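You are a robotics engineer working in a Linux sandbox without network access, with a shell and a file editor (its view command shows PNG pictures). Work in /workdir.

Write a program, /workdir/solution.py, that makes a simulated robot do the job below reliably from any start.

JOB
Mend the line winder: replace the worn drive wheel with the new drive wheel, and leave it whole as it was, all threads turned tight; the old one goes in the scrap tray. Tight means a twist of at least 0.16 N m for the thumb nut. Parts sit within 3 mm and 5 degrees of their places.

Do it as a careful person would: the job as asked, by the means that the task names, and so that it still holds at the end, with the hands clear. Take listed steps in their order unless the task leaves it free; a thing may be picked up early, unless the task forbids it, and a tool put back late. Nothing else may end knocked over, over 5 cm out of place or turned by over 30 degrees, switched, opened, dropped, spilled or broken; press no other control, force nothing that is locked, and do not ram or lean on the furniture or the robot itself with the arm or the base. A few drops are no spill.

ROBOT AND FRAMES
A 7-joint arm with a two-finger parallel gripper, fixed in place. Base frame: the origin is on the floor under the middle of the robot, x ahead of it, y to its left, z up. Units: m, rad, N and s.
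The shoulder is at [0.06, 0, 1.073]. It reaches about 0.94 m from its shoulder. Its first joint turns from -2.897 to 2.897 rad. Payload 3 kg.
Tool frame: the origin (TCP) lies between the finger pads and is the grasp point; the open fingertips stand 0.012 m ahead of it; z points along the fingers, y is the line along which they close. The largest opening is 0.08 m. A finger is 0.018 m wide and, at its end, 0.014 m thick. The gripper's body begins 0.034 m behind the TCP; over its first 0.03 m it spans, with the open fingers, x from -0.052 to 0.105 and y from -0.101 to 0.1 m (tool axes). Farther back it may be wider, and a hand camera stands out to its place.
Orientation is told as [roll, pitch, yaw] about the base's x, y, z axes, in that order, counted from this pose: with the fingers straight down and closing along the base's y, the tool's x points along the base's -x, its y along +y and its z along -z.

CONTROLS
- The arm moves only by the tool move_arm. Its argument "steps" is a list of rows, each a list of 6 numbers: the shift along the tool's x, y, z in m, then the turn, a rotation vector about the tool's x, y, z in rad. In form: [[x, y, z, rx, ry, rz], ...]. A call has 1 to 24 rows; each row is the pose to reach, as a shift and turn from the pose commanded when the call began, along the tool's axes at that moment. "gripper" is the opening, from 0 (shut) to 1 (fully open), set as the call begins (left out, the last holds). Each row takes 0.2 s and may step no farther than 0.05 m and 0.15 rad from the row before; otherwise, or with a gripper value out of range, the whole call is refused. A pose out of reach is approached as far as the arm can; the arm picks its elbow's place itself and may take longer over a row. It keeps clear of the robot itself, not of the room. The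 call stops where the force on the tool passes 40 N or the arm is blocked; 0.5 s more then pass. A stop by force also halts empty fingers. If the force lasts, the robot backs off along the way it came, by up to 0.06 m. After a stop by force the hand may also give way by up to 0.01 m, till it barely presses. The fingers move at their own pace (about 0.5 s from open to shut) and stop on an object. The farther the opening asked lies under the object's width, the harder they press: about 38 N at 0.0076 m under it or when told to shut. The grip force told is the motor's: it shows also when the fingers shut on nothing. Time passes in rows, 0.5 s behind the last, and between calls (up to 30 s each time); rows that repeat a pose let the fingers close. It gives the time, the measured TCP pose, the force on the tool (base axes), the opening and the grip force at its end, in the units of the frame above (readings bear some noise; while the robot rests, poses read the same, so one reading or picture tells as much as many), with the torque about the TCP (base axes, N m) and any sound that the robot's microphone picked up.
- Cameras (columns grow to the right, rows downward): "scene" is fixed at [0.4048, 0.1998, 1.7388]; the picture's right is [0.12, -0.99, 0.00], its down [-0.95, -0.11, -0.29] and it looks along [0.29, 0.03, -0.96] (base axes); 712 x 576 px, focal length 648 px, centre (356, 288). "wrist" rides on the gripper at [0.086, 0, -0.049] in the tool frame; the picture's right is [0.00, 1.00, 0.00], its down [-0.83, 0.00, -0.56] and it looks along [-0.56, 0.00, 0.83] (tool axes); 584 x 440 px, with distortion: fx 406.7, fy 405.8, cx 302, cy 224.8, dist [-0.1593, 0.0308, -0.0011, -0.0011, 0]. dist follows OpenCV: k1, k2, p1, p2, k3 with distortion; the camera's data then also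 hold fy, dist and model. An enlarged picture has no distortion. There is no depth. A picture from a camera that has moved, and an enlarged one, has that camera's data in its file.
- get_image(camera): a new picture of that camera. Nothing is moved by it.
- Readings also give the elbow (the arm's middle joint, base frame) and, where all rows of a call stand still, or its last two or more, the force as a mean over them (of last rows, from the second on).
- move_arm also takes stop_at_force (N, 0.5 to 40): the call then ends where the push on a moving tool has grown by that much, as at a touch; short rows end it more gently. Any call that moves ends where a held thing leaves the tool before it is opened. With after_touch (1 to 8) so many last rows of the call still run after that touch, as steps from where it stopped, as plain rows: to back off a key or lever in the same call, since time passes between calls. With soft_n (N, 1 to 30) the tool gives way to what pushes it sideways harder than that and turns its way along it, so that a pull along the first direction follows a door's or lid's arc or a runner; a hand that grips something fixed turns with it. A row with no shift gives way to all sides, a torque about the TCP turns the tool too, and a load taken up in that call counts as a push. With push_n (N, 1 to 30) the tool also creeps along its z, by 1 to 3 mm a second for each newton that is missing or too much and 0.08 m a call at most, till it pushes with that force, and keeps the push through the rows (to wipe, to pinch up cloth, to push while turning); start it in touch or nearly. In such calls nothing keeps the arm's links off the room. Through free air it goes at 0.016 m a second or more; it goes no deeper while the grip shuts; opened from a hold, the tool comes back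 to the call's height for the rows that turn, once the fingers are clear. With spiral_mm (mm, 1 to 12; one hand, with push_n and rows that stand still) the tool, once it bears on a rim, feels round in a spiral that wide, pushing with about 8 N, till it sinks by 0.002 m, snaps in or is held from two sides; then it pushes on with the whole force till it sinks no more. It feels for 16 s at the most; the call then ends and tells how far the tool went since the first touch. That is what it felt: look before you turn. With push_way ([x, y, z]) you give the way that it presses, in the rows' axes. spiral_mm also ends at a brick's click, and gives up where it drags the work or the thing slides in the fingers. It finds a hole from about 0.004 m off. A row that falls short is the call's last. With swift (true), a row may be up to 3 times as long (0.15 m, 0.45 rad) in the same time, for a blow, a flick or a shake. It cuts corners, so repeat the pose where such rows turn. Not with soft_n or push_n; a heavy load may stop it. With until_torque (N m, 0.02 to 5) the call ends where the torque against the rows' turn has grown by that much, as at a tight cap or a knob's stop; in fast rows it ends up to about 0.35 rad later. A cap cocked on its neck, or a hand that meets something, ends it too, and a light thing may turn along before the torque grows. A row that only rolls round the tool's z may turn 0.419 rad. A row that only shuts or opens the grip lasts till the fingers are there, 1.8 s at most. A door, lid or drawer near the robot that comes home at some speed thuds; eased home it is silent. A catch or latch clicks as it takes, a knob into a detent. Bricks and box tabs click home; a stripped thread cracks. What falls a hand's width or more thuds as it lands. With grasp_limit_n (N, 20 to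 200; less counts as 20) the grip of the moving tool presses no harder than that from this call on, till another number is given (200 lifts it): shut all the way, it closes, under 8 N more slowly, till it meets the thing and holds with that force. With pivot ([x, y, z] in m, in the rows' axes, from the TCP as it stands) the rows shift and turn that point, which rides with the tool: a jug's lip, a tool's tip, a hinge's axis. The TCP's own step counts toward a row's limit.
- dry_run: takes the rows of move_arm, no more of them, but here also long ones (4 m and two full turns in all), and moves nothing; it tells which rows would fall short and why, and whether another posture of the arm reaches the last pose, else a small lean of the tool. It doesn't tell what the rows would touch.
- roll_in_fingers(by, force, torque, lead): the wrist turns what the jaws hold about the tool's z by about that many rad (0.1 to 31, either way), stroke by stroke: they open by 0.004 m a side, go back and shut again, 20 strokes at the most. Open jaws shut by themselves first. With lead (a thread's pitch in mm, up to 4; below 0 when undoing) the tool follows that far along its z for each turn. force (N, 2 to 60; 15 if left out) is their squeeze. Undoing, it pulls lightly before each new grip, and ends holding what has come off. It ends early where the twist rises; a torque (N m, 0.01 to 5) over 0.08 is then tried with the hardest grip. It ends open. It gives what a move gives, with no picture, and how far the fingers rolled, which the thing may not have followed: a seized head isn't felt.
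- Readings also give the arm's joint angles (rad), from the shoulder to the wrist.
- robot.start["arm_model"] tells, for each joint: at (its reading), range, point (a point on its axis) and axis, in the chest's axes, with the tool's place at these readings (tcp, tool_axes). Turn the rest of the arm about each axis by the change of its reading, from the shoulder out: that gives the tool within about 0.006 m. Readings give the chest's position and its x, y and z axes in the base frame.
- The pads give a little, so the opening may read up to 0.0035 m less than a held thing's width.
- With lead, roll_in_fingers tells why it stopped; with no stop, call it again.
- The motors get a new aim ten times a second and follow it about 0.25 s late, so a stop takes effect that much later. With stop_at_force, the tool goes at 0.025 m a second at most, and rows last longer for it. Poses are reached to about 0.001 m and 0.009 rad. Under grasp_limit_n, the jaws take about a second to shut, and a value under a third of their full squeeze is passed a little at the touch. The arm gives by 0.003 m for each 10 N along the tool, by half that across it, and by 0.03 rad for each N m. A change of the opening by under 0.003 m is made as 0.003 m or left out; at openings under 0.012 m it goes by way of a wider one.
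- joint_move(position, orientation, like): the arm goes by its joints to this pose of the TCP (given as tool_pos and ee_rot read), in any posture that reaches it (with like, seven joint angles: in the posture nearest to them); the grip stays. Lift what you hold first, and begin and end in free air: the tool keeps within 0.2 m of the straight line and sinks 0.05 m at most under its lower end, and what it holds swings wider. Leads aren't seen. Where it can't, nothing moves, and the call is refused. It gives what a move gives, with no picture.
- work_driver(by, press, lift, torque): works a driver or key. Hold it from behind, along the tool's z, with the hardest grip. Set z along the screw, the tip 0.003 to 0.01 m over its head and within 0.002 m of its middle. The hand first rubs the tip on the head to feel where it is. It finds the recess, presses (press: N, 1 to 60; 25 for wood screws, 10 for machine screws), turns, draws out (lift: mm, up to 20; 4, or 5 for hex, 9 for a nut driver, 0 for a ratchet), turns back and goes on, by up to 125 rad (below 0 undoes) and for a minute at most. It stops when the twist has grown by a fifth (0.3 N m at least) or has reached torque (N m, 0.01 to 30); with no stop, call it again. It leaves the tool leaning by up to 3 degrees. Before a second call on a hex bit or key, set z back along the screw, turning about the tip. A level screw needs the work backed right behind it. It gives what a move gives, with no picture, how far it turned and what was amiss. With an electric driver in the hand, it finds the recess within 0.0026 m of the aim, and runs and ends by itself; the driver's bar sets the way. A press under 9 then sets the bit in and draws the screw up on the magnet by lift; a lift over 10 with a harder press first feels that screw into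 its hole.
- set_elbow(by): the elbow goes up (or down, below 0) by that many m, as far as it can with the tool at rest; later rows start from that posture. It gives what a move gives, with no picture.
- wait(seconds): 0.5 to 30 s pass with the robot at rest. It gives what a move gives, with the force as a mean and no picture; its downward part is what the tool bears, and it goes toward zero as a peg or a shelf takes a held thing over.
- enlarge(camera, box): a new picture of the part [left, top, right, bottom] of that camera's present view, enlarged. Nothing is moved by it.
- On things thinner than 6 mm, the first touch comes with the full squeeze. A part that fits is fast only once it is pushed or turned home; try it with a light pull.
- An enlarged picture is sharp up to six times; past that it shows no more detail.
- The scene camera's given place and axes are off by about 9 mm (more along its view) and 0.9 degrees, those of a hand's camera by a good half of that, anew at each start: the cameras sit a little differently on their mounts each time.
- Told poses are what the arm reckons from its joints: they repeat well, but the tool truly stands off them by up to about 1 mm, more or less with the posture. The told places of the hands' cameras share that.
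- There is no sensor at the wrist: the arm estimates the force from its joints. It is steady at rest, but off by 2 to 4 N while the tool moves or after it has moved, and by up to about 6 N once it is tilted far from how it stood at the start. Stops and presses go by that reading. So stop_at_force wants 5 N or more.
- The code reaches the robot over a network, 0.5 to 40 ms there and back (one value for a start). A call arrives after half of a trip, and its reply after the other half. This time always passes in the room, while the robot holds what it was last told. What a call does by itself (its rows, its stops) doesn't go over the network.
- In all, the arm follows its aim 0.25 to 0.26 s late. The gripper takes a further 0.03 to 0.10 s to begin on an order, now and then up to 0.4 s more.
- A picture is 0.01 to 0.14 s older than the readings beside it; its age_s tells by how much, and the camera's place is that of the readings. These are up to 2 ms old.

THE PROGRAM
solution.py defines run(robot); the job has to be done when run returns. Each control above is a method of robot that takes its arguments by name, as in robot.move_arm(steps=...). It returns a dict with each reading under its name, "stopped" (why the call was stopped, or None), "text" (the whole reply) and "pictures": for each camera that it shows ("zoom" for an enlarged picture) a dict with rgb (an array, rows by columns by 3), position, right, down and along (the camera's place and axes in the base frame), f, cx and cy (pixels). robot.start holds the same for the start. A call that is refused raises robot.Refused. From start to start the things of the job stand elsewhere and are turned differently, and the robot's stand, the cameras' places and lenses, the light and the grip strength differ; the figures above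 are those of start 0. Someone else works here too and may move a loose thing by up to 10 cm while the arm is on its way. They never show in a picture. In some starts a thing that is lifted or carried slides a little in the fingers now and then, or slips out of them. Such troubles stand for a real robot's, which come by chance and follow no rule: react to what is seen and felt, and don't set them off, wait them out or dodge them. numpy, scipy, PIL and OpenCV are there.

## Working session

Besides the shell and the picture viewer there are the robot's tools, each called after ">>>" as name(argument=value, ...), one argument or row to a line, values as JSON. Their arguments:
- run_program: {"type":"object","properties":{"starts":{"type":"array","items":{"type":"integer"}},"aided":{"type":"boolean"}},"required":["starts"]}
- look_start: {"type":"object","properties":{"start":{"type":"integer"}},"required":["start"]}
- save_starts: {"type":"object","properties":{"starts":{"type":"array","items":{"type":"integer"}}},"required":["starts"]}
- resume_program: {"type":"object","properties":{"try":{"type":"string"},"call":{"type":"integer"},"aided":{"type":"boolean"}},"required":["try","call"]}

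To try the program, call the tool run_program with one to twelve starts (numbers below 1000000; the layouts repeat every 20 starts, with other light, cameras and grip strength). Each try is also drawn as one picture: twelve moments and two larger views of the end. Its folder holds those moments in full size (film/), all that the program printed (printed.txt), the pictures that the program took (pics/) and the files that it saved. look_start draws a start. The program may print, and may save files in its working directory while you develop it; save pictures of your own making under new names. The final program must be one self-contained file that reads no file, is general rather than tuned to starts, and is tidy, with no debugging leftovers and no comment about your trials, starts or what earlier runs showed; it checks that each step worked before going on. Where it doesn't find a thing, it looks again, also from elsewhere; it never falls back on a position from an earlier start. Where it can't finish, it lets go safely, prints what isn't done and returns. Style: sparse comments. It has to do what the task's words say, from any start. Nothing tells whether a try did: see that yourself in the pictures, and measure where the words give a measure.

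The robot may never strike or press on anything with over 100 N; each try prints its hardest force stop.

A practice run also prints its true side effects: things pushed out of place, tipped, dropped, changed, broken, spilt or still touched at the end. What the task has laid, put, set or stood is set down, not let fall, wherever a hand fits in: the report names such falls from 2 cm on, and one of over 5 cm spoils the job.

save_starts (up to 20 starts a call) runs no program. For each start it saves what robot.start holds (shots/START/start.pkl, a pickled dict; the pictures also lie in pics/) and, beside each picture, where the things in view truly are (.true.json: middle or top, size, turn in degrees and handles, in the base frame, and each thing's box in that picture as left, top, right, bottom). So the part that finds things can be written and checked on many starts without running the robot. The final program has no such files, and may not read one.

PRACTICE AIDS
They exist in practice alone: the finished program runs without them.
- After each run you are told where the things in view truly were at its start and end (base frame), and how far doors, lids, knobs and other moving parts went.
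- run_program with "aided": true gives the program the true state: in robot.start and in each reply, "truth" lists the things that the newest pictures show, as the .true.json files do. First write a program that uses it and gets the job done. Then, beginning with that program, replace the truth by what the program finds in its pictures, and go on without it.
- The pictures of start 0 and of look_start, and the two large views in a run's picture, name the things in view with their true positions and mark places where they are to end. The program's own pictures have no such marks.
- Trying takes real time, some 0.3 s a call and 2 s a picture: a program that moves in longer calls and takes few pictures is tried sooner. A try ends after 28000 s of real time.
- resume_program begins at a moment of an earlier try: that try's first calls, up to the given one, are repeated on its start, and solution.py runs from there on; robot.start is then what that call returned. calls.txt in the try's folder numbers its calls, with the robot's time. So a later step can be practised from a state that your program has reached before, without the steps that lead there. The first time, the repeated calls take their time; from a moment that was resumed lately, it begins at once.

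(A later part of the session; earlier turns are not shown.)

```bash
cd /workdir; ls; ls src dev; wc -l src/*.py; cat src/a_geom.py src/b_shapes.py
```

```text
dev
pics
runs
shots
solution.py
src
start0
dev:
base.py
cal0.pkl
cal8.pkl
data.py
drop.py
e0.npy
e1.npy
e1.py
e2.py
e3.py
e4.py
e5.py
e6.py
ed.py
flip.py
last.py
lg
lib.py
lq
meas.py
meas2.py
mont.py
mounts0.pkl
mounts1.pkl
replay.py
s1.py
s2.py
sh.py
src_013
src_old
t1.py
t10.py
t11.py
t12.py
t13.py
t14.py
t15.py
t16.py
t17.py
t18.py
t19.py
t2.py
t3.py
t4.py
t5.py
t6.py
t7.py
t8.py
t9.py
trace.py
vis.py

src:
a_geom.py
b_shapes.py
c_vision.py
d_arm.py
e_bench.py
f_job.py
  101 src/a_geom.py
  133 src/b_shapes.py
  284 src/c_vision.py
  165 src/d_arm.py
  128 src/e_bench.py
  521 src/f_job.py
 1332 total
"""Mend the line winder: swap its drive wheel, rebuild the stack and tighten the thumb nut."""
import itertools
import warnings
from contextlib import suppress
from dataclasses import dataclass, field

import cv2
import numpy as np
from scipy import ndimage
from scipy.spatial.transform import Rotation

X, Y, Z = np.eye(3)
DOWN = np.diag([-1.0, 1.0, -1.0])
SHOULDER = np.array([0.06, 0.0, 1.073])
YAW_MIDDLE, YAW_SWING = .785, 2.72      # the wrist's range, counted from the arm's bearing
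rad = np.radians
warnings.filterwarnings('ignore', 'Gimbal lock')


class Trouble(Exception):
    """The job cannot go on."""


class Mishap(Trouble):
    """A step did not go as planned and may be tried anew."""


class Slipped(Mishap):
    """The load has left the fingers."""


class Cramped(Mishap):
    """There is no room to grip a part."""


class Obstructed(Mishap):
    """The hand does not get where it should."""


# ---------------------------------------------------------------- geometry

def norm(v):
    return np.sqrt((v * v).sum(-1))


def unit(v):
    return v / (norm(v)[..., None] + 1e-12)


def flat(v):
    return v * np.array([1.0, 1.0, 0.0])


def heading(a):
    return np.stack([np.cos(a), np.sin(a), np.zeros_like(a)], -1)


def bearing(v):
    return np.arctan2(v[..., 1], v[..., 0])


def around(n):
    return np.arange(n) * 2 * np.pi / n


def span(half, step):
    return np.arange(-round(half / step), round(half / step) + 1) * step


def grid(*axes):
    return np.stack(np.meshgrid(*axes, indexing='ij'), -1).reshape(-1, len(axes)).astype(float)


def turn(w):
    return cv2.Rodrigues(np.asarray(w, float))[0]


def tilt_of(axis):
    return np.arccos(np.clip(axis[..., 2], -1, 1))


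def frame_on(axis):
    side = np.array([-axis[1], axis[0], 0.0])
    return turn((unit(side) if norm(side) > 1e-9 else X) * tilt_of(axis))


def attitude(angles):
    """The tool's axes for [yaw, pitch, roll]."""
    return Rotation.from_euler('ZYX', angles).as_matrix() @ DOWN


def pose_of(p, R):
    """[x, y, z, yaw, pitch, roll], with the yaw on the branch that the wrist can turn to."""
    angles = Rotation.from_matrix(R @ DOWN).as_euler('ZYX')
    lowest = bearing(p - SHOULDER) + YAW_MIDDLE - np.pi
    angles[..., 0] = (angles[..., 0] - lowest) % (2 * np.pi) + lowest
    return np.concatenate([p, angles], -1)


def shifted(pose, by):
    return pose + np.r_[by, 0, 0, 0]


# ---------------------------------------------------------------- the machine

@dataclass(eq=False)
class Shape:
    """A body of revolution; heights count from its underside."""
    name: str
    solids: list                                # (radius, from, to)
    rings: list = field(default_factory=list)   # (radius, height) of its edges
    paint: str = ''
    skin: list = field(default_factory=list)    # (radius, height) where the paint shows
    seat: float = 0.0                           # underside above the bench when assembled
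    hold: tuple = ()                            # height of the TCP and width, in the working grip
    waist: tuple = ()                           # middle and width of the part to grip when it has toppled
    lean: float = 0.0                           # pitch of the tool in the working grip
    two_way: bool = False                       # both ends are alike

    @property
    def height(self):
        return max(s[2] for s in self.solids)

    @property
    def radius(self):
        return max(s[0] for s in self.solids)

    def tilt(self, axis):
        return tilt_of(abs(axis) if self.two_way else axis)


@dataclass
class Body:
    """A shape with the place of its middle and the direction of its axis."""
    shape: Shape
    pos: np.ndarray
    axis: np.ndarray = field(default_factory=Z.copy)

    @property
    def foot(self):
        return self.pos - self.axis * self.shape.height / 2

    @property
    def lowest(self):
        side = np.sin(tilt_of(self.axis))
        return self.foot[2] + min(z * self.axis[2] - r * side for r, *ends in self.shape.solids for z in ends)

    @property
    def upright(self):
        return self.shape.tilt(self.axis) < rad(10)

    @property
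    def hull(self):
        return self.to_world(np.concatenate([circle(r, z, 16)[0] for r, *ends in self.shape.solids for z in ends]))

    @property
    def waist(self):
        return self.foot + self.axis * self.shape.waist[0]

    @property
    def reversed(self):
        return Body(self.shape, 2 * self.waist - self.pos, -self.axis)

    def to_world(self, points):
        return self.foot + points @ frame_on(self.axis).T

    def to_own(self, points):
        return (points - self.foot) @ frame_on(self.axis)

    def moved(self, p, R=np.eye(3)):
        return Body(self.shape, p + R @ self.pos, R @ self.axis)

    def seen_from(self, p, R):
        return Body(self.shape, R.T @ (self.pos - p), R.T @ self.axis)

    def set_on(self, z):
        return self.moved(Z * (z - self.lowest))

    def gap(self, points):
        own = self.to_own(points)
        out = norm(own[..., :2])
        return np.min([outside(np.stack([out - r, abs(own[..., 2] - (a + b) / 2) - (b - a) / 2], -1))
                       for r, a, b in self.shape.solids], 0)


@dataclass
class Box:
    pos: np.ndarray
    R: np.ndarray
    size: np.ndarray

    def gap(self, points):
        return outside(abs((points - self.pos) @ self.R) - self.size / 2)


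def outside(excess):
    return norm(np.maximum(excess, 0)) + np.minimum(excess.max(-1), 0)


def circle(r, z, n):
    return r * heading(around(n)) + z * Z, heading(around(n) + np.pi / 2)


def standing(shape, base):
    """The shape as it sits in the assembled winder, over the given point of the bench."""
    return Body(shape, base + Z * (shape.seat + shape.height / 2))


# The spindle stands far above spool and wheel: the tool leans, so that it passes between palm and camera.
LEAN = rad(43)
NUT = Shape('thumb nut', [(.009, 0, .004), (.015, .004, .014)],
            [(.015, .0043), (.0149, .0137), (.0045, .0137), (.009, .0002), (.0045, .0003)],
            'gold', [(.01, .014), (.015, .009), (.012, .004)], .118, (.014, .029), (.009, .029))
DISC = Shape('clamp disc', [(.0189, 0, .012)], [(.0189, .0003), (.0189, .0117), (.0058, 0), (.0058, .012)],
             'black', [(.012, 0), (.012, .012), (.0188, .006)], .106, (.0135, .0365), (.006, .0365), two_way=True)
SPOOL = Shape('wound spool', [(.025, 0, .004), (.022, .004, .046), (.025, .046, .05)],
              [(.025, .0004), (.025, .0035), (.025, .0465), (.025, .0496), (.022, .004), (.022, .046),
               (.0061, 0), (.0061, .05)],
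              'magenta', [(.0221, .012), (.0221, .025), (.0221, .038)], .056, (.032, .0435), (.025, .0435),
              LEAN, two_way=True)
NEW, WORN = (Shape(name, [(.024, 0, .016), (.012, .016, .026)],
                   [(.024, .002), (.024, .014), (.0168, .0002), (.0168, .0158), (.012, .0255), (.0044, 0), (.0044, .025)],
                   paint, [(.02, 0), (.02, .016), (.0241, .008)], .030, (.031, .023), (.008, .047), LEAN)
             for name, paint in (('new drive wheel', 'orange'), ('worn drive wheel', 'dull')))
STACK = (WORN, SPOOL, DISC, NUT)
CRANK = Shape('crank disc', [(.08, 0, .016)], [(.08, .016)], 'green', [(.07, .016), (.03, .016)], .029)
SPINDLE = Shape('spindle', [(.012, 0, .030), (.004, .030, .134)])
KNOB = Shape('crank knob', [(.014, 0, .05)], seat=.045)
FITTINGS = Shape('hook and nut on the crank', [(.06, 0, .012)], seat=.045)
CRANK_GAP, KNOB_ARM = .105, .06
THREAD_START, THREAD_PITCH, TIGHT = .1255, .00125, .16
BOARD_SIZE, BOARD_MIDDLE = np.array([.26, .13, .02]), .075
TRAY_WIDTH, TRAY_HEIGHT, TRAY_FLOOR = .11, .025, .004
CARD_WIDTH, CARD_HEIGHT, CARD_LEAN = .42, .33, rad(36)
```

```bash
cd /workdir; cat src/f_job.py
```

```text
# ---------------------------------------------------------------- the job

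FINGER_ROOM, MARGIN = .022, .012
# Turn from the arm's bearing, pitch and height over the spindle's tip.
CALIBRATION_VIEWS = ((3.1, .7, .07), (2.4, 0, .045), (1.2, 0, .1), (0, 0, .045), (0, -.4, .06), (-1.3, .3, .09),
                     (-1.3, 0, .045))


class Job:
    def __init__(self, robot):
        self.robot, self.arm, self.bench = robot, Arm(robot), None
        self.last_seen, self.bad_poses = {}, []
        self.access = None      # the yaw at which the leaning hand got at the spindle
        self.handy, self.tight = True, False

    # ------------------------------------------------------------ moving among the things

    def gaps(self, poses, opening, load=None):
        points, radii = hand_balls(opening)
        if load:
            points, radii = np.r_[points, load.hull], np.r_[radii, np.zeros(len(load.hull))]
        R, wrist = attitude(poses[:, 3:]), wrist_of(poses)[0]
        across = unit(np.cross(R[..., 2], wrist - poses[:, :3]))
        joint = wrist[:, None] + np.array([[-.07], [0], [.07]]) * across[:, None]
        points = np.concatenate([poses[:, None, :3] + points @ R.transpose(0, 2, 1), joint], 1)
        return self.bench.gaps(points, np.r_[radii, .06, .07, .06])

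    def route(self, goal):
        """Up, across and down, at the lowest height that keeps the hand and its load clear."""
        arm = self.arm
        stops = [arm.pose, goal]
        keep_level = arm.held and self.handy and not leans_out(np.array(stops)).any()
        if abs(goal[3] - arm.pose[3]) > .5 and not keep_level:
            stops[1:1] = [pose * [1, 1, 1, 1, 0, 0] for pose in stops]
        for z in max(arm.p[2], goal[2], self.bench.level + (0 if arm.held else .09)) + np.arange(0, .25, .0125):
            way = [shifted(pose, Z * (z - pose[2])) for pose in stops]
            if self.gaps(path_through(way, .012), arm.width, arm.held).min() > MARGIN:
                break
        return *way, goal

    def travel(self, goal):
        self.arm.go(*self.route(goal), pace=.02 if self.arm.held else .03)

    def choose(self, poses, costs, opening, least, then=None):
        """The index of the cheapest pose that the arm reaches from above with the least gap given, or None.

        With then, a second pose for each must be as feasible."""
        stages = np.stack([shifted(poses, Z * lift) for lift in (0, .015, .035, .06)] + [then] * (then is not None))
        short = np.maximum(*wrist_of(stages[[0, -1]].reshape(-1, 6))[1].reshape(2, -1))
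        costs = costs + 2 * np.maximum(short + .015, 0) + .05 * np.maximum(off_middle(poses) - 2.4, 0)
        costs += .004 * abs(poses[:, 3] - self.arm.pose[3]) + .03 * leans_out(poses)
        for bad in self.bad_poses:
            costs += .2 * (norm(flat(poses[:, :3] - bad[:3])) < .03) * (abs(poses[:, 3] - bad[3]) < .3)
        fit = np.flatnonzero((short < .001) & (off_middle(poses) < YAW_SWING))
        fit = fit[costs[fit].argsort()]
        for batch in np.array_split(fit, len(fit) // 150 + 1) if len(fit) else ():
            gaps = np.min([self.gaps(stage[batch], opening) for stage in stages], 0)
            ranks = (costs[batch] + 200 * (np.maximum(.02 - gaps, 0) ** 2).sum(1)).argsort()
            for k in batch[ranks][gaps[ranks].min(1) > least][:6]:
                if self.arm.can_reach(*self.route(shifted(poses[k], Z * .06)), poses[k]):
                    return k
        return None

    def view_of(self, target, distance, pitch):
        """A picture of the target, taken with a clear line of sight."""
        arm = self.arm
        options = grid(distance + np.array([0, .05, .12]), around(18), (pitch, pitch - .3))
        aimed = np.array([arm.viewpoint(target, *option) for option in options])
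        poses = within_reach(aimed)
        rays = poses[:, :3] + attitude(poses[:, 3:]) @ arm.mount[0] - target
        sight = self.bench.gaps(target + np.linspace(.2, 1, 12)[:, None] * rays[:, None], 0).min(1)
        costs = options[:, 0] + .2 * (pitch - options[:, 2]) + 2 * norm(poses - aimed) + 8 * np.maximum(.015 - sight, 0)
        k = self.choose(poses, costs, arm.width, MARGIN)
        return arm.look() if k is None else arm.glance(*self.route(poses[k]))

    def back_off(self):
        """Lifts the hand out from among the things."""
        arm, bench = self.arm, self.bench
        height = bench.tip + .015 if norm(flat(arm.p - bench.spindle)) < .06 else bench.ground(arm.p) + .04
        with suppress(Mishap):
            arm.feel(shifted(arm.pose, Z * max(height - arm.bottom, .01)), .008, 20)

    def unwind(self):
        """Sets a flipped wrist right, high above the bench."""
        arm, side = self.arm, bearing(self.arm.p - SHOULDER)
        if abs(arm.reply['joint angles'][4]) > 2:
            place = flat(SHOULDER) + .5 * heading(side) + Z * (self.bench.level + .4)
            with suppress(Mishap):
                arm.go(shifted(arm.pose, Z * (place[2] - arm.p[2])), np.r_[place, arm.pose[3:]])
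            with suppress(Mishap):
                arm.call(self.robot.joint_move, position=place.tolist(), orientation=[0, 0, side],
                         like=[side, 0, 0, 2, 0, 1.2, 0])

    # ------------------------------------------------------------ the survey

    def overview(self, target):
        arm = self.arm
        pose = within_reach(arm.viewpoint(target, .38, bearing(target - SHOULDER) + np.pi, rad(27)))
        return arm.glance(shifted(pose, Z * max(arm.p[2] - pose[2], 0)), pose)

    def sightings(self):
        """Guesses at the crank's place: from the first pictures, then from a sweep of the hand's camera."""
        arm = self.arm
        for picture in self.robot.start['pictures'].values():
            yield find_crank(View(picture))
        height, ahead = arm.p[2] + .05, bearing(arm.p - SHOULDER)
        for side in ahead + np.array([0, .6, 1.2, -.6, -1.2]):
            yield find_crank(arm.glance(pose_of(flat(SHOULDER) + .5 * heading(side) + Z * height, attitude([side, 0, 0]))))
            yield find_crank(View(self.robot.get_image(camera='scene')['pictures']['scene']))

    def find_winder(self):
        for guess in self.sightings():
            view = None if guess is None else self.overview(guess)
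            crank = view and find_crank(view)
            if crank is None:
                continue
            self.arm.tint = view.balance(crank + np.concatenate([circle(r, 0, 60)[0] for r in (.12, .14, .16)]))
            places = crank + CRANK_GAP * heading(around(180))
            merits = [sum(best_shift([view], standing(shape, p), np.zeros((1, 3)))[0] for shape in (SPOOL, NUT))
                      for p in places]
            if max(merits) > 1:
                return view, places[np.argmax(merits)], crank
        raise Trouble('the line winder was not found')

    def calibrate(self, views, spindle, crank):
        """Fits the camera's mount and the winder's place to all pictures at once."""
        offset, R = self.arm.mount

        def build(x):
            self.arm.mount = offset + x[:3], R @ turn(x[3:6])
            for view in views:
                view.mount_on(self.arm.mount)
            return [standing(shape, x[6:9]) for shape in STACK[1:]] + [standing(CRANK, np.r_[x[9:], x[8]])]

        sigma = [.007] * 3 + [.01] * 8
        x = adjust(views, build, np.r_[np.zeros(6), spindle, crank[:2]], sigma, (.024, .016, .008), marker=place_marks)
        x = adjust(views, build, x, sigma, (12, 8, 8, 5, 5, 3, 3, 2))
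        bodies = build(x)
        good = min(agreement(views, body, [b for b in bodies if b is not body]) for body in bodies) > .38
        return good, x[6:9], np.r_[x[9:], x[8]]

    def survey(self):
        view, spindle, crank = self.find_winder()
        along = unit(crank - spindle)
        views = [view, self.overview(spindle + .3 * along), self.overview(spindle - .15 * along)]
        for twist in (0, .25):
            for side, pitch, height in CALIBRATION_VIEWS:
                R = attitude([bearing(spindle - SHOULDER) + side + twist, pitch, 0])
                views.append(self.arm.glance(pose_of(spindle + Z * (SPINDLE.height + height), R)))
            good, spindle, crank = self.calibrate(views, spindle, crank)
            if good:
                break
        else:
            raise Trouble('the parts on the spindle were not recognised')
        bench = self.bench = Bench(spindle, crank)
        bench.find_knob(views)
        bench.find_tray(views[:3], bench.bodies())
        bench.find_card(views[:4])
        bench.map_room(views[:4])
        self.last_seen[NEW] = spindle - .15 * along
        for score, wheel in self.candidates(NEW, views[:3])[:1]:
            if score > .4 and wheel.upright:
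                bench.parts[NEW] = bench.settled(wheel)

    # ------------------------------------------------------------ finding loose things

    def candidates(self, shape, views):
        """Where a part may lie, by pictures from afar: (agreement, body), the best first."""
        bench, found = self.bench, []
        others = bench.bodies(but=shape)
        axes = [Z, *heading(around(12))] + ([] if shape.two_way else [-Z])
        for view in views:
            size = view.f[0] * shape.radius / (view.eye[2] - bench.level)
            seeds = [uv for paint in (shape.paint, 'white')[:1 + (shape is SPOOL)] for uv in view.blobs(paint, size, 40)
                     if bench.shows_top(view.eye, view.onto_plane(uv, bench.level + shape.height / 2)[0])]
            for uv in seeds[:10]:
                ground = bench.ground(view.onto_plane(uv, bench.level + .04)[0])
                place = view.onto_plane(uv, ground + shape.height / 2)[0]
                guesses = [Body(shape, place, axis).set_on(ground) for axis in axes]
                found.append(match([view], guesses, grid(span(.022, .002), span(.022, .002), [0]),
                                   [.003, .003, .001, .1, .1, .1], others, tries=2))
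            found.append(match([view], [standing(shape, bench.spindle)], grid([0], [0], np.arange(0, .02, .002)),
                               [.001, .001, .002, 0, 0, 0], others))
        return sorted((f for f in found if self.plausible(f[1])), key=lambda f: -f[0])

    def plausible(self, body):
        clash = min(thing.gap(body.pos[None])[0] for thing in self.bench.bodies(but=body.shape)) < .003
        return body.lowest > self.bench.level - .008 and (not clash or self.bench.on_spindle(body))

    def examine(self, guess):
        """The whole pose of a part, from two close pictures: (agreement, body)."""
        shape, settled = guess.shape, self.bench.settled
        views = [self.view_of(guess.pos, .18, pitch) for pitch in (rad(40), 0)]
        tilts = rad([30, 60, 90] if shape.two_way else [30, 60, 90, 120, 150])
        axes = [Z, -Z, *(heading(a) * np.sin(tilt) + Z * np.cos(tilt) for tilt, a in grid(tilts, around(12)))]
        guesses = [guess] + [Body(shape, guess.pos, axis) for axis in axes]
        shifts = grid(span(.008, .002), span(.008, .002), span(.012, .003))
        others, sigma = self.bench.bodies(but=shape), [.003] * 3 + [.2] * 3
        _, body = match(views, guesses, shifts, sigma, others, tries=6)
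        _, body = polish(views, body, sigma, others)
        ends = [polish(views, settled(end), [.002, .002, .0007, .02, .02, .05], others) for end in (body, body.reversed)]
        score, body = max(ends, key=lambda end: (support(views, end[1], others) - .22).sum())
        return score, settled(body.reversed if shape.two_way and body.axis[2] < 0 else body)

    def search(self, shape):
        """Looks around till a part is seen beyond doubt; failing that, takes the best likeness."""
        bench, tried, least, best = self.bench, [], .4, None
        hint = flat(self.last_seen[shape]) + Z * bench.level
        for along, back in ((0, 0), (-.2, 0), (.2, 0), (0, .1), (0, -.1), (.4, 0), (-.35, 0), (0, 0)):
            view = self.view_of(hint + along * bench.along + back * bench.back, .33, rad(30))
            for score, guess in self.candidates(shape, [view])[:2]:
                if score > .25 and all(norm(guess.pos - p) > .004 for p in tried):
                    tried.append(guess.pos)
                    score, body = self.examine(guess)
                    if score > least and self.plausible(body):
                        least, best = score, body
                    if least > .55:
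                        return best
        if best is None:
            raise Trouble(f'the {shape.name} was not found')
        return best

    def locate(self, shape):
        if shape not in self.bench.parts:
            self.bench.parts[shape] = self.search(shape)
        return self.bench.parts[shape]

    def confirm(self, shape):
        """Looks whether a part is still about where it is believed to be, and refines its place."""
        body = self.bench.parts[shape]
        score, body = match([self.arm.look()], [body], grid(span(.012, .001), span(.012, .001), [0]),
                            [.003, .003, 0] + [0 if body.upright else .02] * 3, self.bench.bodies(but=shape))
        if score < .3:
            raise Mishap(f'the {shape.name} is not where it was')
        self.bench.parts[shape] = body
        return body

    def check_grip(self):
        """Measures how the held part sits in the fingers, where it may have slid down."""
        arm = self.arm
        views, others, sigma = [arm.look()], self.bench.bodies(), [.0005, .0005, .001, 0, 0, 0]
        guesses = [arm.load.moved(-Z * slide) for slide in np.arange(-.003, .013, .003)]
        kept = polish(views, arm.load, sigma, others)
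        slid = match(views, guesses, grid([0], [0], span(.002, .0005)), sigma, others)
        score, body = slid if slid[0] > kept[0] + .06 else kept
        if score > .25:
            arm.held = body.seen_from(arm.p, arm.R)

    def look_for_tray(self):
        bench = self.bench
        hint = bench.spindle + .3 * bench.along if bench.tray is None else bench.tray.pos
        for along in (0, -.12, .12, -.45):
            view = self.view_of(flat(hint) + Z * bench.level + along * bench.along, .33, rad(27))
            if bench.find_tray([view], bench.bodies()):
                return
        raise Trouble('the scrap tray was not found')

    # ------------------------------------------------------------ picking up

    def working_grips(self, body):
        """Poses that hold a part as it is held on the spindle."""
        shape, frame = body.shape, frame_on(body.axis)
        R = frame @ attitude(grid(around(48), [shape.lean], [0]))
        point = body.foot + body.axis * shape.hold[0]
        return pose_of(point - R[..., 2] * (.002 if shape.lean else 0), R)

    def other_grips(self, body, opening):
        """Poses that hold a part anyhow, each with the tilt that is left when it is set down again."""
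        spin, lean = grid(bearing(body.axis) + around(24), around(120) - np.pi).T
        R = frame_on(body.axis) @ attitude(np.c_[spin, lean, np.zeros(len(spin))])
        points = body.waist - .002 * R[..., 2]
        lift = np.maximum(body.lowest + .0012 - points[:, 2] - (R[:, 2] @ fingertips(opening).T).min(1), 0)
        poses = pose_of(points + lift[:, None] * Z, R)
        if body.shape.two_way:
            lean = (lean + np.pi / 2 - rad(8)) % np.pi - np.pi / 2 + rad(8)
        left = abs(lean - np.clip(lean, rad(-25), rad(45)))
        easy = (abs(poses[:, 4] - rad(8)) < rad(52)) & (abs(poses[:, 5]) < rad(25)) & (lift < .011)
        return poses[easy], (left + .03 * abs(poses[:, 4]) + .1 * abs(poses[:, 5]))[easy]

    def plan_grip(self, body):
        """(pose, width of the part there, opening, whether it is the working grip)."""
        shape = body.shape
        poses = self.working_grips(body)
        poses = poses[(abs(poses[:, 4] - shape.lean) < rad(25)) & (abs(poses[:, 5]) < rad(20))]
        costs = .02 * off_middle(poses) * (shape is NUT and self.bench.on_spindle(body))
        if shape.lean and self.access is not None:
            costs += .01 * abs(poses[:, 3] - self.access)
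        for room in (FINGER_ROOM, .008):
            width = shape.hold[1]
            if body.axis[2] > 0 and (k := self.choose(poses, costs, width + room, -.0005)) is not None:
                return poses[k], width, width + room, True
            width = shape.waist[1]
            others, tilts = self.other_grips(body, width + room)
            if (k := self.choose(others, tilts, width + room, 0)) is not None:
                return others[k], width, width + room, False
        raise Cramped(f'the {shape.name} lies where the hand cannot take it')

    def approach(self, body, pose):
        """Brings the open fingers down around a part, taking aim twice on the way."""
        arm, bench = self.arm, self.bench
        height = max(.05, bench.tip + .03 - pose[2]) if bench.on_spindle(body) else .06
        self.travel(shifted(pose, Z * height))
        for lower, pace in ((.02, .005), (0, .003)):
            seen = self.confirm(body.shape)
            pose, body = shifted(pose, flat(seen.pos - body.pos)), seen
            arm.settle(shifted(pose, Z * height))
            height = lower
            if arm.feel(shifted(pose, Z * height), pace) and arm.p[2] > pose[2] + .002:
                raise Obstructed('the hand met something on its way down')
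        return body

    def unscrew(self, nut):
        """Turns the nut back to the start of its thread and a little more; gives where it then is."""
        arm, start, lead = self.arm, self.bench.level + THREAD_START, THREAD_PITCH / (2 * np.pi)
        left = max(start - nut.foot[2], 0) / lead
        while left > -7:
            if 'come off' in arm.screw(-min(left + 9, 16), .5):
                return Body(NUT, arm.p - Z * (NUT.hold[0] - NUT.height / 2))
            left -= max(-arm.reply['fingers rolled'], 2)
            nut = Body(NUT, nut.pos).set_on(start - max(left, 0) * lead)
            arm.settle(np.r_[nut.foot + Z * NUT.hold[0], arm.pose[3], 0, 0])
        return nut

    def pick(self, body):
        arm, bench, shape = self.arm, self.bench, body.shape
        pose, width, opening, self.handy = self.plan_grip(body)
        threaded = bench.on_spindle(body)
        arm.open(opening)
        body = self.approach(body, pose)
        if threaded and shape is NUT:
            body = self.unscrew(body)
        if threaded and shape.lean:
            self.access = pose[3]
        arm.shut()
        if abs(arm.grip - width) > .003:
            arm.open(opening)
            raise Mishap(f'the fingers missed the {shape.name}')
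        del bench.parts[shape]
        held = body.seen_from(arm.p, arm.R)
        arm.held = Body(shape, held.pos * [1, 0, 1], unit(held.axis * [1, 0, 1]))
        if not threaded:
            arm.rise(.025, pace=.008)
        elif arm.feel(shifted(arm.pose, Z * (bench.tip + .015 - arm.load.lowest)), .005, 15):
            arm.open(opening)
            raise Mishap(f'the {shape.name} sticks on the spindle')
        self.check_grip()

    # ------------------------------------------------------------ setting down

    def lower(self, to):
        """Lowers the load till it touches something; gives how far above the given height it then is."""
        arm = self.arm
        free = arm.bottom - to - .008
        if not (free > .002 and arm.feel(shifted(arm.pose, -Z * free), .005)):
            arm.feel(shifted(arm.pose, Z * (to - .008 - arm.bottom)), .0015, 5)
        if arm.bottom > to + .003:
            self.check_grip()
        return arm.bottom - to

    def release(self, rest):
        arm, bench, body = self.arm, self.bench, self.arm.load
        arm.open(arm.grip + FINGER_ROOM)
        self.last_seen[body.shape] = body.pos
        arm.rise(max(.05, bench.tip + .03 - arm.p[2]) if bench.on_spindle(body) else .05, pace=.012)
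        if body.upright:
            bench.parts[body.shape] = Body(body.shape, body.pos).set_on(rest)
            self.confirm(body.shape)

    def placings(self, feet, pitches):
        """Poses that put the load's lowest point at the given places, and the load's tilt in each."""
        held = self.arm.held
        options = grid(np.arange(len(feet)), around(36), pitches)
        which, R = options[:, 0].astype(int), attitude(np.c_[options[:, 1:], np.zeros(len(options))])
        under = flat(R @ held.pos) + Z * (R[:, 2] @ self.arm.tips.T).min(1)[:, None]
        return pose_of(feet[which] - under, R), which, held.shape.tilt(R @ held.axis)

    def level_pitch(self):
        """The pitch at which the load stands upright."""
        axis = self.arm.held.axis
        if self.arm.held.shape.two_way and axis[2] > 0:
            axis = -axis
        return np.arctan2(axis[0], -axis[2])

    def set_down(self, feet, costs):
        arm = self.arm
        pitch = self.level_pitch()
        pitches = [pitch]
        if not self.handy:
            pitches = rad(np.arange(-42, 59, 2))
            clear = self.gaps(self.placings(flat(arm.p)[None] + Z * self.bench.level, pitches)[0][:len(pitches)], arm.grip)
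            pitches = pitches[clear[:, 0] > -.001]
            pitches = np.unique(np.clip(pitch, pitches[[0, 2]], pitches[[-1, -3]]))
        poses, which, tilts = self.placings(feet, pitches)
        # A part left on its side is taken next with the opposite lean.
        then = poses + np.outer(tilts > 1, [0, 0, .003, np.pi, 0, 0])
        k = self.choose(poses, costs[which] + tilts, arm.grip + FINGER_ROOM, -.001, then)
        if k is None:
            raise Obstructed(f'there is no place to set the {arm.held.shape.name} down')
        rest = feet[which[k], 2]
        self.travel(shifted(poses[k], Z * .03))
        if self.lower(rest) > .012:
            self.bench.room[norm(flat(self.bench.cells - arm.load.pos)) < .05] = 0
            raise Mishap('something is in the way')
        self.release(rest)

    def park(self):
        self.set_down(*self.bench.spots(self.arm.held.shape, self.arm.p, .012 if self.handy else .03))

    def scrap(self):
        self.set_down(flat(self.bench.tray.pos)[None] + Z * (self.bench.level + TRAY_FLOOR), np.zeros(1))

    def thread_on(self):
        """Lowers the load over the spindle onto its seat."""
        arm, bench, shape = self.arm, self.bench, self.arm.held.shape
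        rest = bench.level + (THREAD_START if shape is NUT else shape.seat)
        poses, _, _ = self.placings(flat(bench.spindle)[None] + Z * rest, [self.level_pitch()])
        k = self.choose(poses, .02 * off_middle(poses) * (shape is NUT), arm.grip + FINGER_ROOM, -.004)
        if k is None:
            raise Obstructed('the hand cannot get at the spindle')
        self.travel(shifted(poses[k], Z * (bench.tip + .018 - rest)))
        self.check_grip()
        R = attitude(poses[k, 3:])
        over = pose_of(flat(bench.spindle) + Z * (bench.tip + .008 + shape.height / 2) - R @ arm.held.pos, R)
        arm.go(over, pace=.005)
        arm.settle(over)
        entered = shifted(over, Z * (max(rest - .003, bench.tip - .012) - arm.load.lowest))
        if arm.feel(entered, .0015, 5) and arm.load.lowest > bench.tip - (.005 if shape is NUT else .009):
            arm.move([[0] * 6] * 6, push_n=7, spiral_mm=5, push_way=(arm.R.T @ -Z).tolist())
        if self.lower(rest) > (.0035 if shape is NUT else .01):
            raise Mishap(f'the {shape.name} does not go down the spindle')
        self.release(rest)

    def fasten(self):
        """Starts the nut on its thread, takes it anew about the spindle's axis and turns it tight."""
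        arm, bench = self.arm, self.bench
        self.thread_on()
        pose = pose_of(bench.spindle + Z * (THREAD_START + NUT.hold[0]), attitude([arm.pose[3], 0, 0]))
        self.travel(shifted(pose, Z * .02))
        arm.feel(pose, .003)
        arm.settle(pose)
        risen = any('rose to the torque' in arm.screw(31, 1.5 * TIGHT) for _ in range(5))
        arm.rise(.05, pace=.012)
        home = standing(NUT, bench.spindle)
        score, nut = self.examine(home)
        if not (risen and score > .35 and norm(nut.pos - home.pos) < .003):
            raise Mishap('the thumb nut is not tight on its seat')
        bench.parts[NUT], self.tight = nut, True

    # ------------------------------------------------------------ the steps

    def parked(self, body):
        return body.upright and body.lowest < self.bench.level + .003

    def scrapped(self, body):
        self.look_for_tray()
        return self.bench.in_tray(body.pos, .01) and body.lowest < self.bench.level + TRAY_FLOOR + .004

    def seated(self, body):
        return self.bench.on_spindle(body) and body.lowest < self.bench.level + body.shape.seat + .003

    def bring(self, shape, deliver, arrived):
        """Takes a part from wherever it is to where it belongs, starting anew after each mishap."""
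        arm, parts, fallen = self.arm, self.bench.parts, False
        for _ in range(12):
            try:
                if arm.held:
                    self.park()
                body = self.locate(shape)
                if arrived(body) and not fallen:
                    return
                fallen = False
                self.pick(body)
                deliver() if self.handy or shape is WORN else self.park()
            except Mishap as reason:
                print(f'Trying again: {reason}.')
                self.last_seen[shape] = parts.pop(shape).pos if shape in parts else arm.p
                fallen = isinstance(reason, Slipped)
                self.back_off()
                if isinstance(reason, Obstructed):
                    self.bad_poses.append(arm.pose)
                    self.unwind()
        raise Trouble(f'the {shape.name} could not be put in its place')

    def steps(self):
        """What is to be done, in its order: (words, action, arguments)."""
        return [('find the winder', self.survey, ()),
                *((f'take the {s.name} off', self.bring, (s, self.park, self.parked)) for s in (NUT, DISC, SPOOL)),
                ('scrap the worn drive wheel', self.bring, (WORN, self.scrap, self.scrapped)),
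                *((f'put the {s.name} on', self.bring, (s, self.thread_on, self.seated)) for s in (NEW, SPOOL, DISC)),
                ('turn the thumb nut tight', self.bring, (NUT, self.fasten, lambda nut: self.tight))]

    def withdraw(self):
        """Sets down whatever is still held and takes the hand away."""
        arm = self.arm
        with suppress(Trouble):
            if arm.held:
                self.park()
        with suppress(Trouble):
            if arm.held:
                rest = self.bench.ground(arm.load.pos)
                self.lower(rest)
                self.release(rest)
        with suppress(Trouble):
            arm.rise(.08, pace=.015)


def run(robot):
    job = Job(robot)
    steps = job.steps()
    try:
        while steps:
            _, action, arguments = steps[0]
            action(*arguments)
            del steps[0]
        print('The line winder is mended.')
    except Trouble as reason:
        print(f'Giving up: {reason}. Not done: {", ".join(words for words, _, _ in steps)}.')
    finally:
        job.withdraw()
```

```bash
cd /workdir; cat src/d_arm.py src/e_bench.py
```

```text
# ---------------------------------------------------------------- the arm

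def wrist_of(poses):
    """The middle of the wrist joint, and by how much the arm falls short of it."""
    z = attitude(poses[..., 3:])[..., 2]
    flange = poses[..., :3] - .207 * z
    home = SHOULDER - flange
    wrist = flange + .088 * unit(home - (home * z).sum(-1, keepdims=True) * z)
    return wrist, norm(wrist - SHOULDER) - .711


def within_reach(poses):
    poses = np.array(poses)
    for _ in range(3):
        poses[..., :3] -= unit(flat(poses[..., :3] - SHOULDER)) * np.maximum(wrist_of(poses)[1], 0)[..., None]
    return poses


def off_middle(poses):
    return abs(poses[..., 3] - bearing(poses[..., :3] - SHOULDER) - YAW_MIDDLE)


def leans_out(poses):
    """Whether the hand leans about in line with the forearm, from where a swing would flip the wrist."""
    return (poses[..., 4] > .3) & (poses[..., 3] - bearing(poses[..., :3] - SHOULDER) > 2.9)


def path_through(poses, pace):
    legs = []
    for a, b in zip(poses, poses[1:]):
        n = int(max(norm(b[:3] - a[:3]) / pace, abs(b[3:] - a[3:]).sum() / .11)) + 1
        legs.append(a + (b - a) * np.arange(1, n + 1)[:, None] / n)
    return within_reach(np.concatenate(legs))


def fingertips(opening):
    return grid((-.009, .009), np.array([-1, 1]) * (opening / 2 + .014), [.012])


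def hand_balls(opening):
    """The hand as balls in the tool's frame: middles and radii."""
    finger = np.r_[grid((-.009, 0, .009), (0, .014), (.012, .002)), grid((-.0105, .0105), (.002, .026), (-.01, -.022))]
    finger = finger + Y * opening / 2
    camera = np.array([.091, 0, -.068])
    corners = np.r_[finger, finger * [1, -1, 1],
                    camera + grid(*[(-.021, 0, .021)] * 3) @ [[-.56, 0, .83], [0, 1, 0], [-.83, 0, -.56]],
                    grid((-.019, .019), span(.102, .017), [-.034]), grid((-.03, .03), (-.1, .1), (-.06, -.1)),
                    grid((-.056, -.04), (-.017, 0, .017), (-.043, -.063, -.082))]
    groups = [(corners, 0), (camera[None], .021), (np.linspace([.03, 0, -.1], [.08, 0, -.075], 5), .012),
              (grid([0], span(.085, .0085), [-.053]), .019), (grid([0], span(.075, .015), [-.076]), .031),
              (grid([-.04], [0], (-.058, -.068)), .016), (grid([0], (-.07, -.045), [-.128]), .034),
              (grid([0], (.063, .078, .093), [-.112]), .013), (grid([0], [0], (-.13, -.17, -.21, -.26)), .055)]
    return np.concatenate([g for g, _ in groups]), np.concatenate([np.full(len(g), r) for g, r in groups])


class Arm:
    def __init__(self, robot):
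        self.robot, self.held, self.grip, self.tint = robot, None, 0.0, np.zeros(2)
        self.note(robot.start)
        camera = robot.start['pictures']['wrist']
        self.mount = self.R.T @ (camera['position'] - self.p), self.R.T @ axes_of(camera)

    def note(self, reply):
        self.p, self.R = np.array(reply['tool_pos']), attitude(reply['ee_rot'][::-1])
        self.pose, self.width, self.reply = pose_of(self.p, self.R), reply['grip_width'], reply
        return reply['stopped'] or ''

    def call(self, control, **arguments):
        """Runs a control and tells why it stopped."""
        try:
            return self.note(control(**arguments))
        except self.robot.Refused as reason:
            raise Mishap(f'a move was refused ({reason})') from None

    @property
    def load(self):
        return self.held.moved(self.p, self.R)

    @property
    def tips(self):
        """The corners of the fingertips and the hull of the load, in the tool's frame."""
        return np.r_[fingertips(self.width), self.held.hull] if self.held else fingertips(self.width)

    @property
    def bottom(self):
        return self.p[2] + (self.tips @ self.R[2]).min()

    def rows(self, path):
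        """The rows for a path; their turns may grow beyond half a circle."""
        q = Rotation.from_matrix(self.R.T @ attitude(path[:, 3:])).as_quat()
        q *= np.cumprod(np.sign((q * np.r_[[[0, 0, 0, 1]], q[:-1]]).sum(1)))[:, None]
        turns = unit(q[:, :3]) * 2 * np.arctan2(norm(q[:, :3]), q[:, 3])[:, None]
        return np.c_[(path[:, :3] - self.p) @ self.R, turns].tolist()

    def move(self, rows, **options):
        """Runs one call and tells whether it ended at a touch that was asked for."""
        stopped = self.call(self.robot.move_arm, steps=rows, **options)
        if self.held and ('left the tool' in stopped or self.width < self.grip - .006):
            name, self.held = self.held.shape.name, None
            raise Slipped(f'the {name} slipped from the fingers')
        if stopped and 'as was asked' not in stopped and 'spiral_mm' not in options:
            raise Obstructed(stopped)
        return bool(stopped)

    def go(self, *poses, pace=.03, **options):
        path = path_through([self.pose, *poses], pace)
        for part in np.array_split(path, (len(path) + 23) // 24):
            if self.move(self.rows(part), **options):
                return True
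            if norm(part[-1, :3] - self.p) > .015 or np.trace(self.R.T @ attitude(part[-1, 3:])) < 2.99:
                raise Obstructed('the arm fell short')
        return False

    def settle(self, pose):
        for _ in range(2):
            if norm(pose[:3] - self.p) > .0003:
                self.move(self.rows(np.array([pose, pose])))

    def rise(self, by, **options):
        return self.go(shifted(self.pose, Z * by), **options)

    def feel(self, goal, pace, force=6):
        """Moves till a touch. The force reading is unsteady, so only a touch that repeats counts."""
        left = np.inf
        while self.go(goal, pace=pace, stop_at_force=force):
            before, left = left, norm(goal[:3] - self.p)
            if left > before - .0015:
                return True
        return False

    def can_reach(self, *poses):
        path = path_through([self.pose, *poses], .05)
        keep = np.unique(np.linspace(0, len(path) - 1, 24).round().astype(int))
        with suppress(self.robot.Refused):
            return 'fall short' not in self.robot.dry_run(steps=self.rows(path[keep]))['text']

    def open(self, width):
        self.held = None
        self.move([[0] * 6] * 2, gripper=float(min(width / .08, 1)))

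    def shut(self):
        self.move([[0] * 6] * 3, gripper=0)
        self.grip = self.width

    def screw(self, by, torque):
        """Turns the nut along its thread, downward if by is positive, and tells why that ended."""
        lead = np.copysign(1000 * THREAD_PITCH, by)
        return self.call(self.robot.roll_in_fingers, by=float(by), force=18, torque=torque, lead=float(lead))

    def look(self):
        picture = self.robot.get_image(camera='wrist')['pictures']['wrist']
        return View(picture, (self.p, self.R), self.mount, self.width, self.tint)

    def glance(self, *poses):
        """A picture from the last pose, or from as far as the arm gets."""
        with suppress(Mishap):
            self.go(*poses)
        return self.look()

    def viewpoint(self, target, distance, yaw, pitch):
        """The pose from which the camera looks at the target."""
        R = attitude([yaw, pitch, 0])
        return pose_of(target - R @ (self.mount[0] + distance * self.mount[1][:, 2]), R)


# ---------------------------------------------------------------- the bench

class Bench:
    """What is known of the bench and the things on it."""
    CELL = .005

    def __init__(self, spindle, crank):
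        self.spindle, self.level, self.tip = spindle, spindle[2], spindle[2] + SPINDLE.height
        self.along = unit(flat(crank - spindle))
        self.back = np.cross(self.along, Z) * np.sign(np.cross(self.along, Z) @ (spindle - SHOULDER))
        self.board = Box(spindle + self.along * BOARD_MIDDLE + Z * BOARD_SIZE[2] / 2,
                         turn(Z * bearing(self.along)), BOARD_SIZE)
        self.crank = standing(CRANK, crank)
        self.fixtures = [self.crank, standing(SPINDLE, spindle)]
        self.obstacles = [self.board, standing(FITTINGS, crank)]
        self.parts = {shape: standing(shape, spindle) for shape in STACK}
        self.tray = self.card = None
        steps = span(.55, self.CELL)
        self.cells = spindle + steps[:, None, None] * self.along + steps[None, :, None] * self.back

    def bodies(self, but=None):
        return self.fixtures + [body for shape, body in self.parts.items() if shape is not but]

    def on_spindle(self, body):
        return norm(flat(body.pos - self.spindle)) < .004 and body.upright

    def in_tray(self, point, margin=0.0):
        return abs((point - self.tray.pos) @ self.tray.R)[:2].max() < TRAY_WIDTH / 2 - margin

    def ground(self, point):
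        """The height of what a loose thing would rest on there."""
        if norm(flat(point - self.crank.pos)) < CRANK.radius:
            return self.level + CRANK.seat + CRANK.height
        if self.board.gap(flat(point) + Z * self.board.pos[2]) < 0:
            return self.level + BOARD_SIZE[2]
        return self.level + (TRAY_FLOOR if self.tray and self.in_tray(point) else 0)

    def shows_top(self, eye, point):
        """Whether the line of sight to a point ends on the bench rather than on the floor or the card."""
        return point @ self.back > self.front and not (self.card and self.card.gap(np.linspace(eye, point, 40)).min() < 0)

    def settled(self, body):
        """A part that seems to rest nearly square on a flat place rests so exactly."""
        axis = max((Z, -Z, unit(flat(body.axis))), key=lambda axis: axis @ body.axis)
        square, ground = Body(body.shape, body.pos, axis), self.ground(body.pos)
        return square.set_on(ground) if axis @ body.axis > .985 and abs(square.lowest - ground) < .006 else body

    def gaps(self, points, radii):
        """For each row of balls, the least distance to the bench and to each thing on it."""
        walls = [Box(self.tray.pos + self.tray.R @ heading(a) * (TRAY_WIDTH / 2 - .002),
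                     self.tray.R @ turn(Z * a), np.array([.004, TRAY_WIDTH, TRAY_HEIGHT]))
                 for a in around(4) if self.tray]
        gaps = [points[..., 2] - self.level] + [thing.gap(points) for thing in self.bodies() + self.obstacles + walls]
        return np.stack([(gap - radii).min(-1) for gap in gaps], -1)

    def find_knob(self, views):
        def dark(knob):
            middle = knob.to_world(grid(span(.004, .004), span(.004, .004), (.003, .012, .02, .03, .038)))
            return np.nanmean(share(views, middle, 'green') + share(views, middle, 'wood'))

        base = self.crank.foot - Z * CRANK.seat
        self.fixtures.append(min((standing(KNOB, base + KNOB_ARM * heading(a)) for a in around(72)), key=dark))

    def find_tray(self, views, bodies):
        """Looks for a grey square of the tray's size with something else around it."""
        grey = np.nan_to_num(2 * share(views, self.cells + Z * TRAY_HEIGHT * .8, 'grey', bodies) - 1)
        steps, fits = span(.11, self.CELL), []
        offsets = steps[:, None, None] * self.along + steps[None, :, None] * self.back
        for angle in around(48)[:12]:
            out = abs(offsets @ turn(Z * angle)).max(-1) - TRAY_WIDTH / 2
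            inside, border = out < 0, (out > .002) & (out < .022)
            merit = cv2.filter2D(grey, -1, inside / inside.sum() - border / border.sum())
            fits.append((merit.max(), angle, self.cells.reshape(-1, 3)[merit.argmax()]))
        merit, angle, place = max(fits, key=lambda fit: fit[0])
        if merit > 1.1:
            self.tray = Box(place + Z * TRAY_HEIGHT / 2, turn(Z * angle), np.array([TRAY_WIDTH, TRAY_WIDTH, TRAY_HEIGHT]))
        return merit > 1.1

    def find_card(self, views):
        """The instruction card leans back from the front edge of the pale patch behind the winder."""
        pale = (share(views, self.cells, 'grey', self.bodies()) > .3) & ((self.cells - self.spindle) @ self.back > 0)
        if self.tray:
            pale &= self.tray.gap(self.cells) > .02
        patches, count = ndimage.label(ndimage.binary_opening(pale, np.ones((3, 3))))
        sizes = np.bincount(patches.ravel())[1:]
        if not count or sizes.max() < 80:
            return
        points = self.cells[patches == sizes.argmax() + 1]
        backs = heading(bearing(self.back) + span(.7, .02))
        depths = points @ backs.T
        front = depths < depths.min(0) + .012
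        k = front.sum(0).argmax()
        back, side = backs[k], np.cross(backs[k], Z)
        steps = np.median(points[front[:, k]] @ side) + span(CARD_WIDTH, self.CELL)
        line = back * depths[:, k].min() + steps[:, None] * side + Z * self.level
        stretches, _ = ndimage.label(~(share(views, line + back * .01, 'wood', self.bodies()) > .9))
        first, last = line[stretches == stretches[len(line) // 2]][[0, -1]]
        up = back * np.sin(CARD_LEAN) + Z * np.cos(CARD_LEAN)
        self.card = Box((first + last) / 2 + up * CARD_HEIGHT / 2, np.c_[side, up, np.cross(side, up)],
                        np.array([max(norm(last - first), CARD_WIDTH) + .01, CARD_HEIGHT, .02]))
        self.obstacles.append(self.card)

    def map_room(self, views):
        """For each cell of bare bench, the room around it and its distance from the bench's edge."""
        bare = share(views, self.cells, 'wood', self.bodies()) > .45
        specks, _ = ndimage.label(~bare, np.ones((3, 3)))
        room = ndimage.distance_transform_edt(bare | (np.bincount(specks.ravel()) < 8)[specks]) * self.CELL
        areas, _ = ndimage.label(room > .02)
        top = np.isin(areas, areas[(areas > 0) & (self.board.gap(self.cells) < .04)])
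        if not top.any():
            raise Trouble('no free place on the bench')
        outline = cv2.convexHull(cv2.findNonZero(top.astype(np.uint8)))
        whole = cv2.fillConvexPoly(np.zeros(top.shape, np.uint8), outline, 1)
        self.room, self.inland = room * top, ndimage.distance_transform_edt(whole) * self.CELL + .02
        self.front = (self.cells[top] @ self.back).min() - .04

    def spots(self, shape, near, spare):
        """Free places for a part, with their costs: close by, clear of the other parts and of the edge."""
        cells, room, inland = (a[::4, ::4] for a in (self.cells, self.room, self.inland))
        cost = norm(flat(cells - near)) + 1.5 * np.maximum(.11 - inland, 0)
        for other in self.parts.values():
            apart = norm(flat(cells - other.pos))
            room = np.minimum(room, apart - other.shape.radius - .012)
            cost += 1.5 * np.maximum((.14 if {shape, other.shape} == {SPOOL, NEW} else .07) - apart, 0)
        free = room > shape.radius + spare
        return cells[free], cost[free]
```

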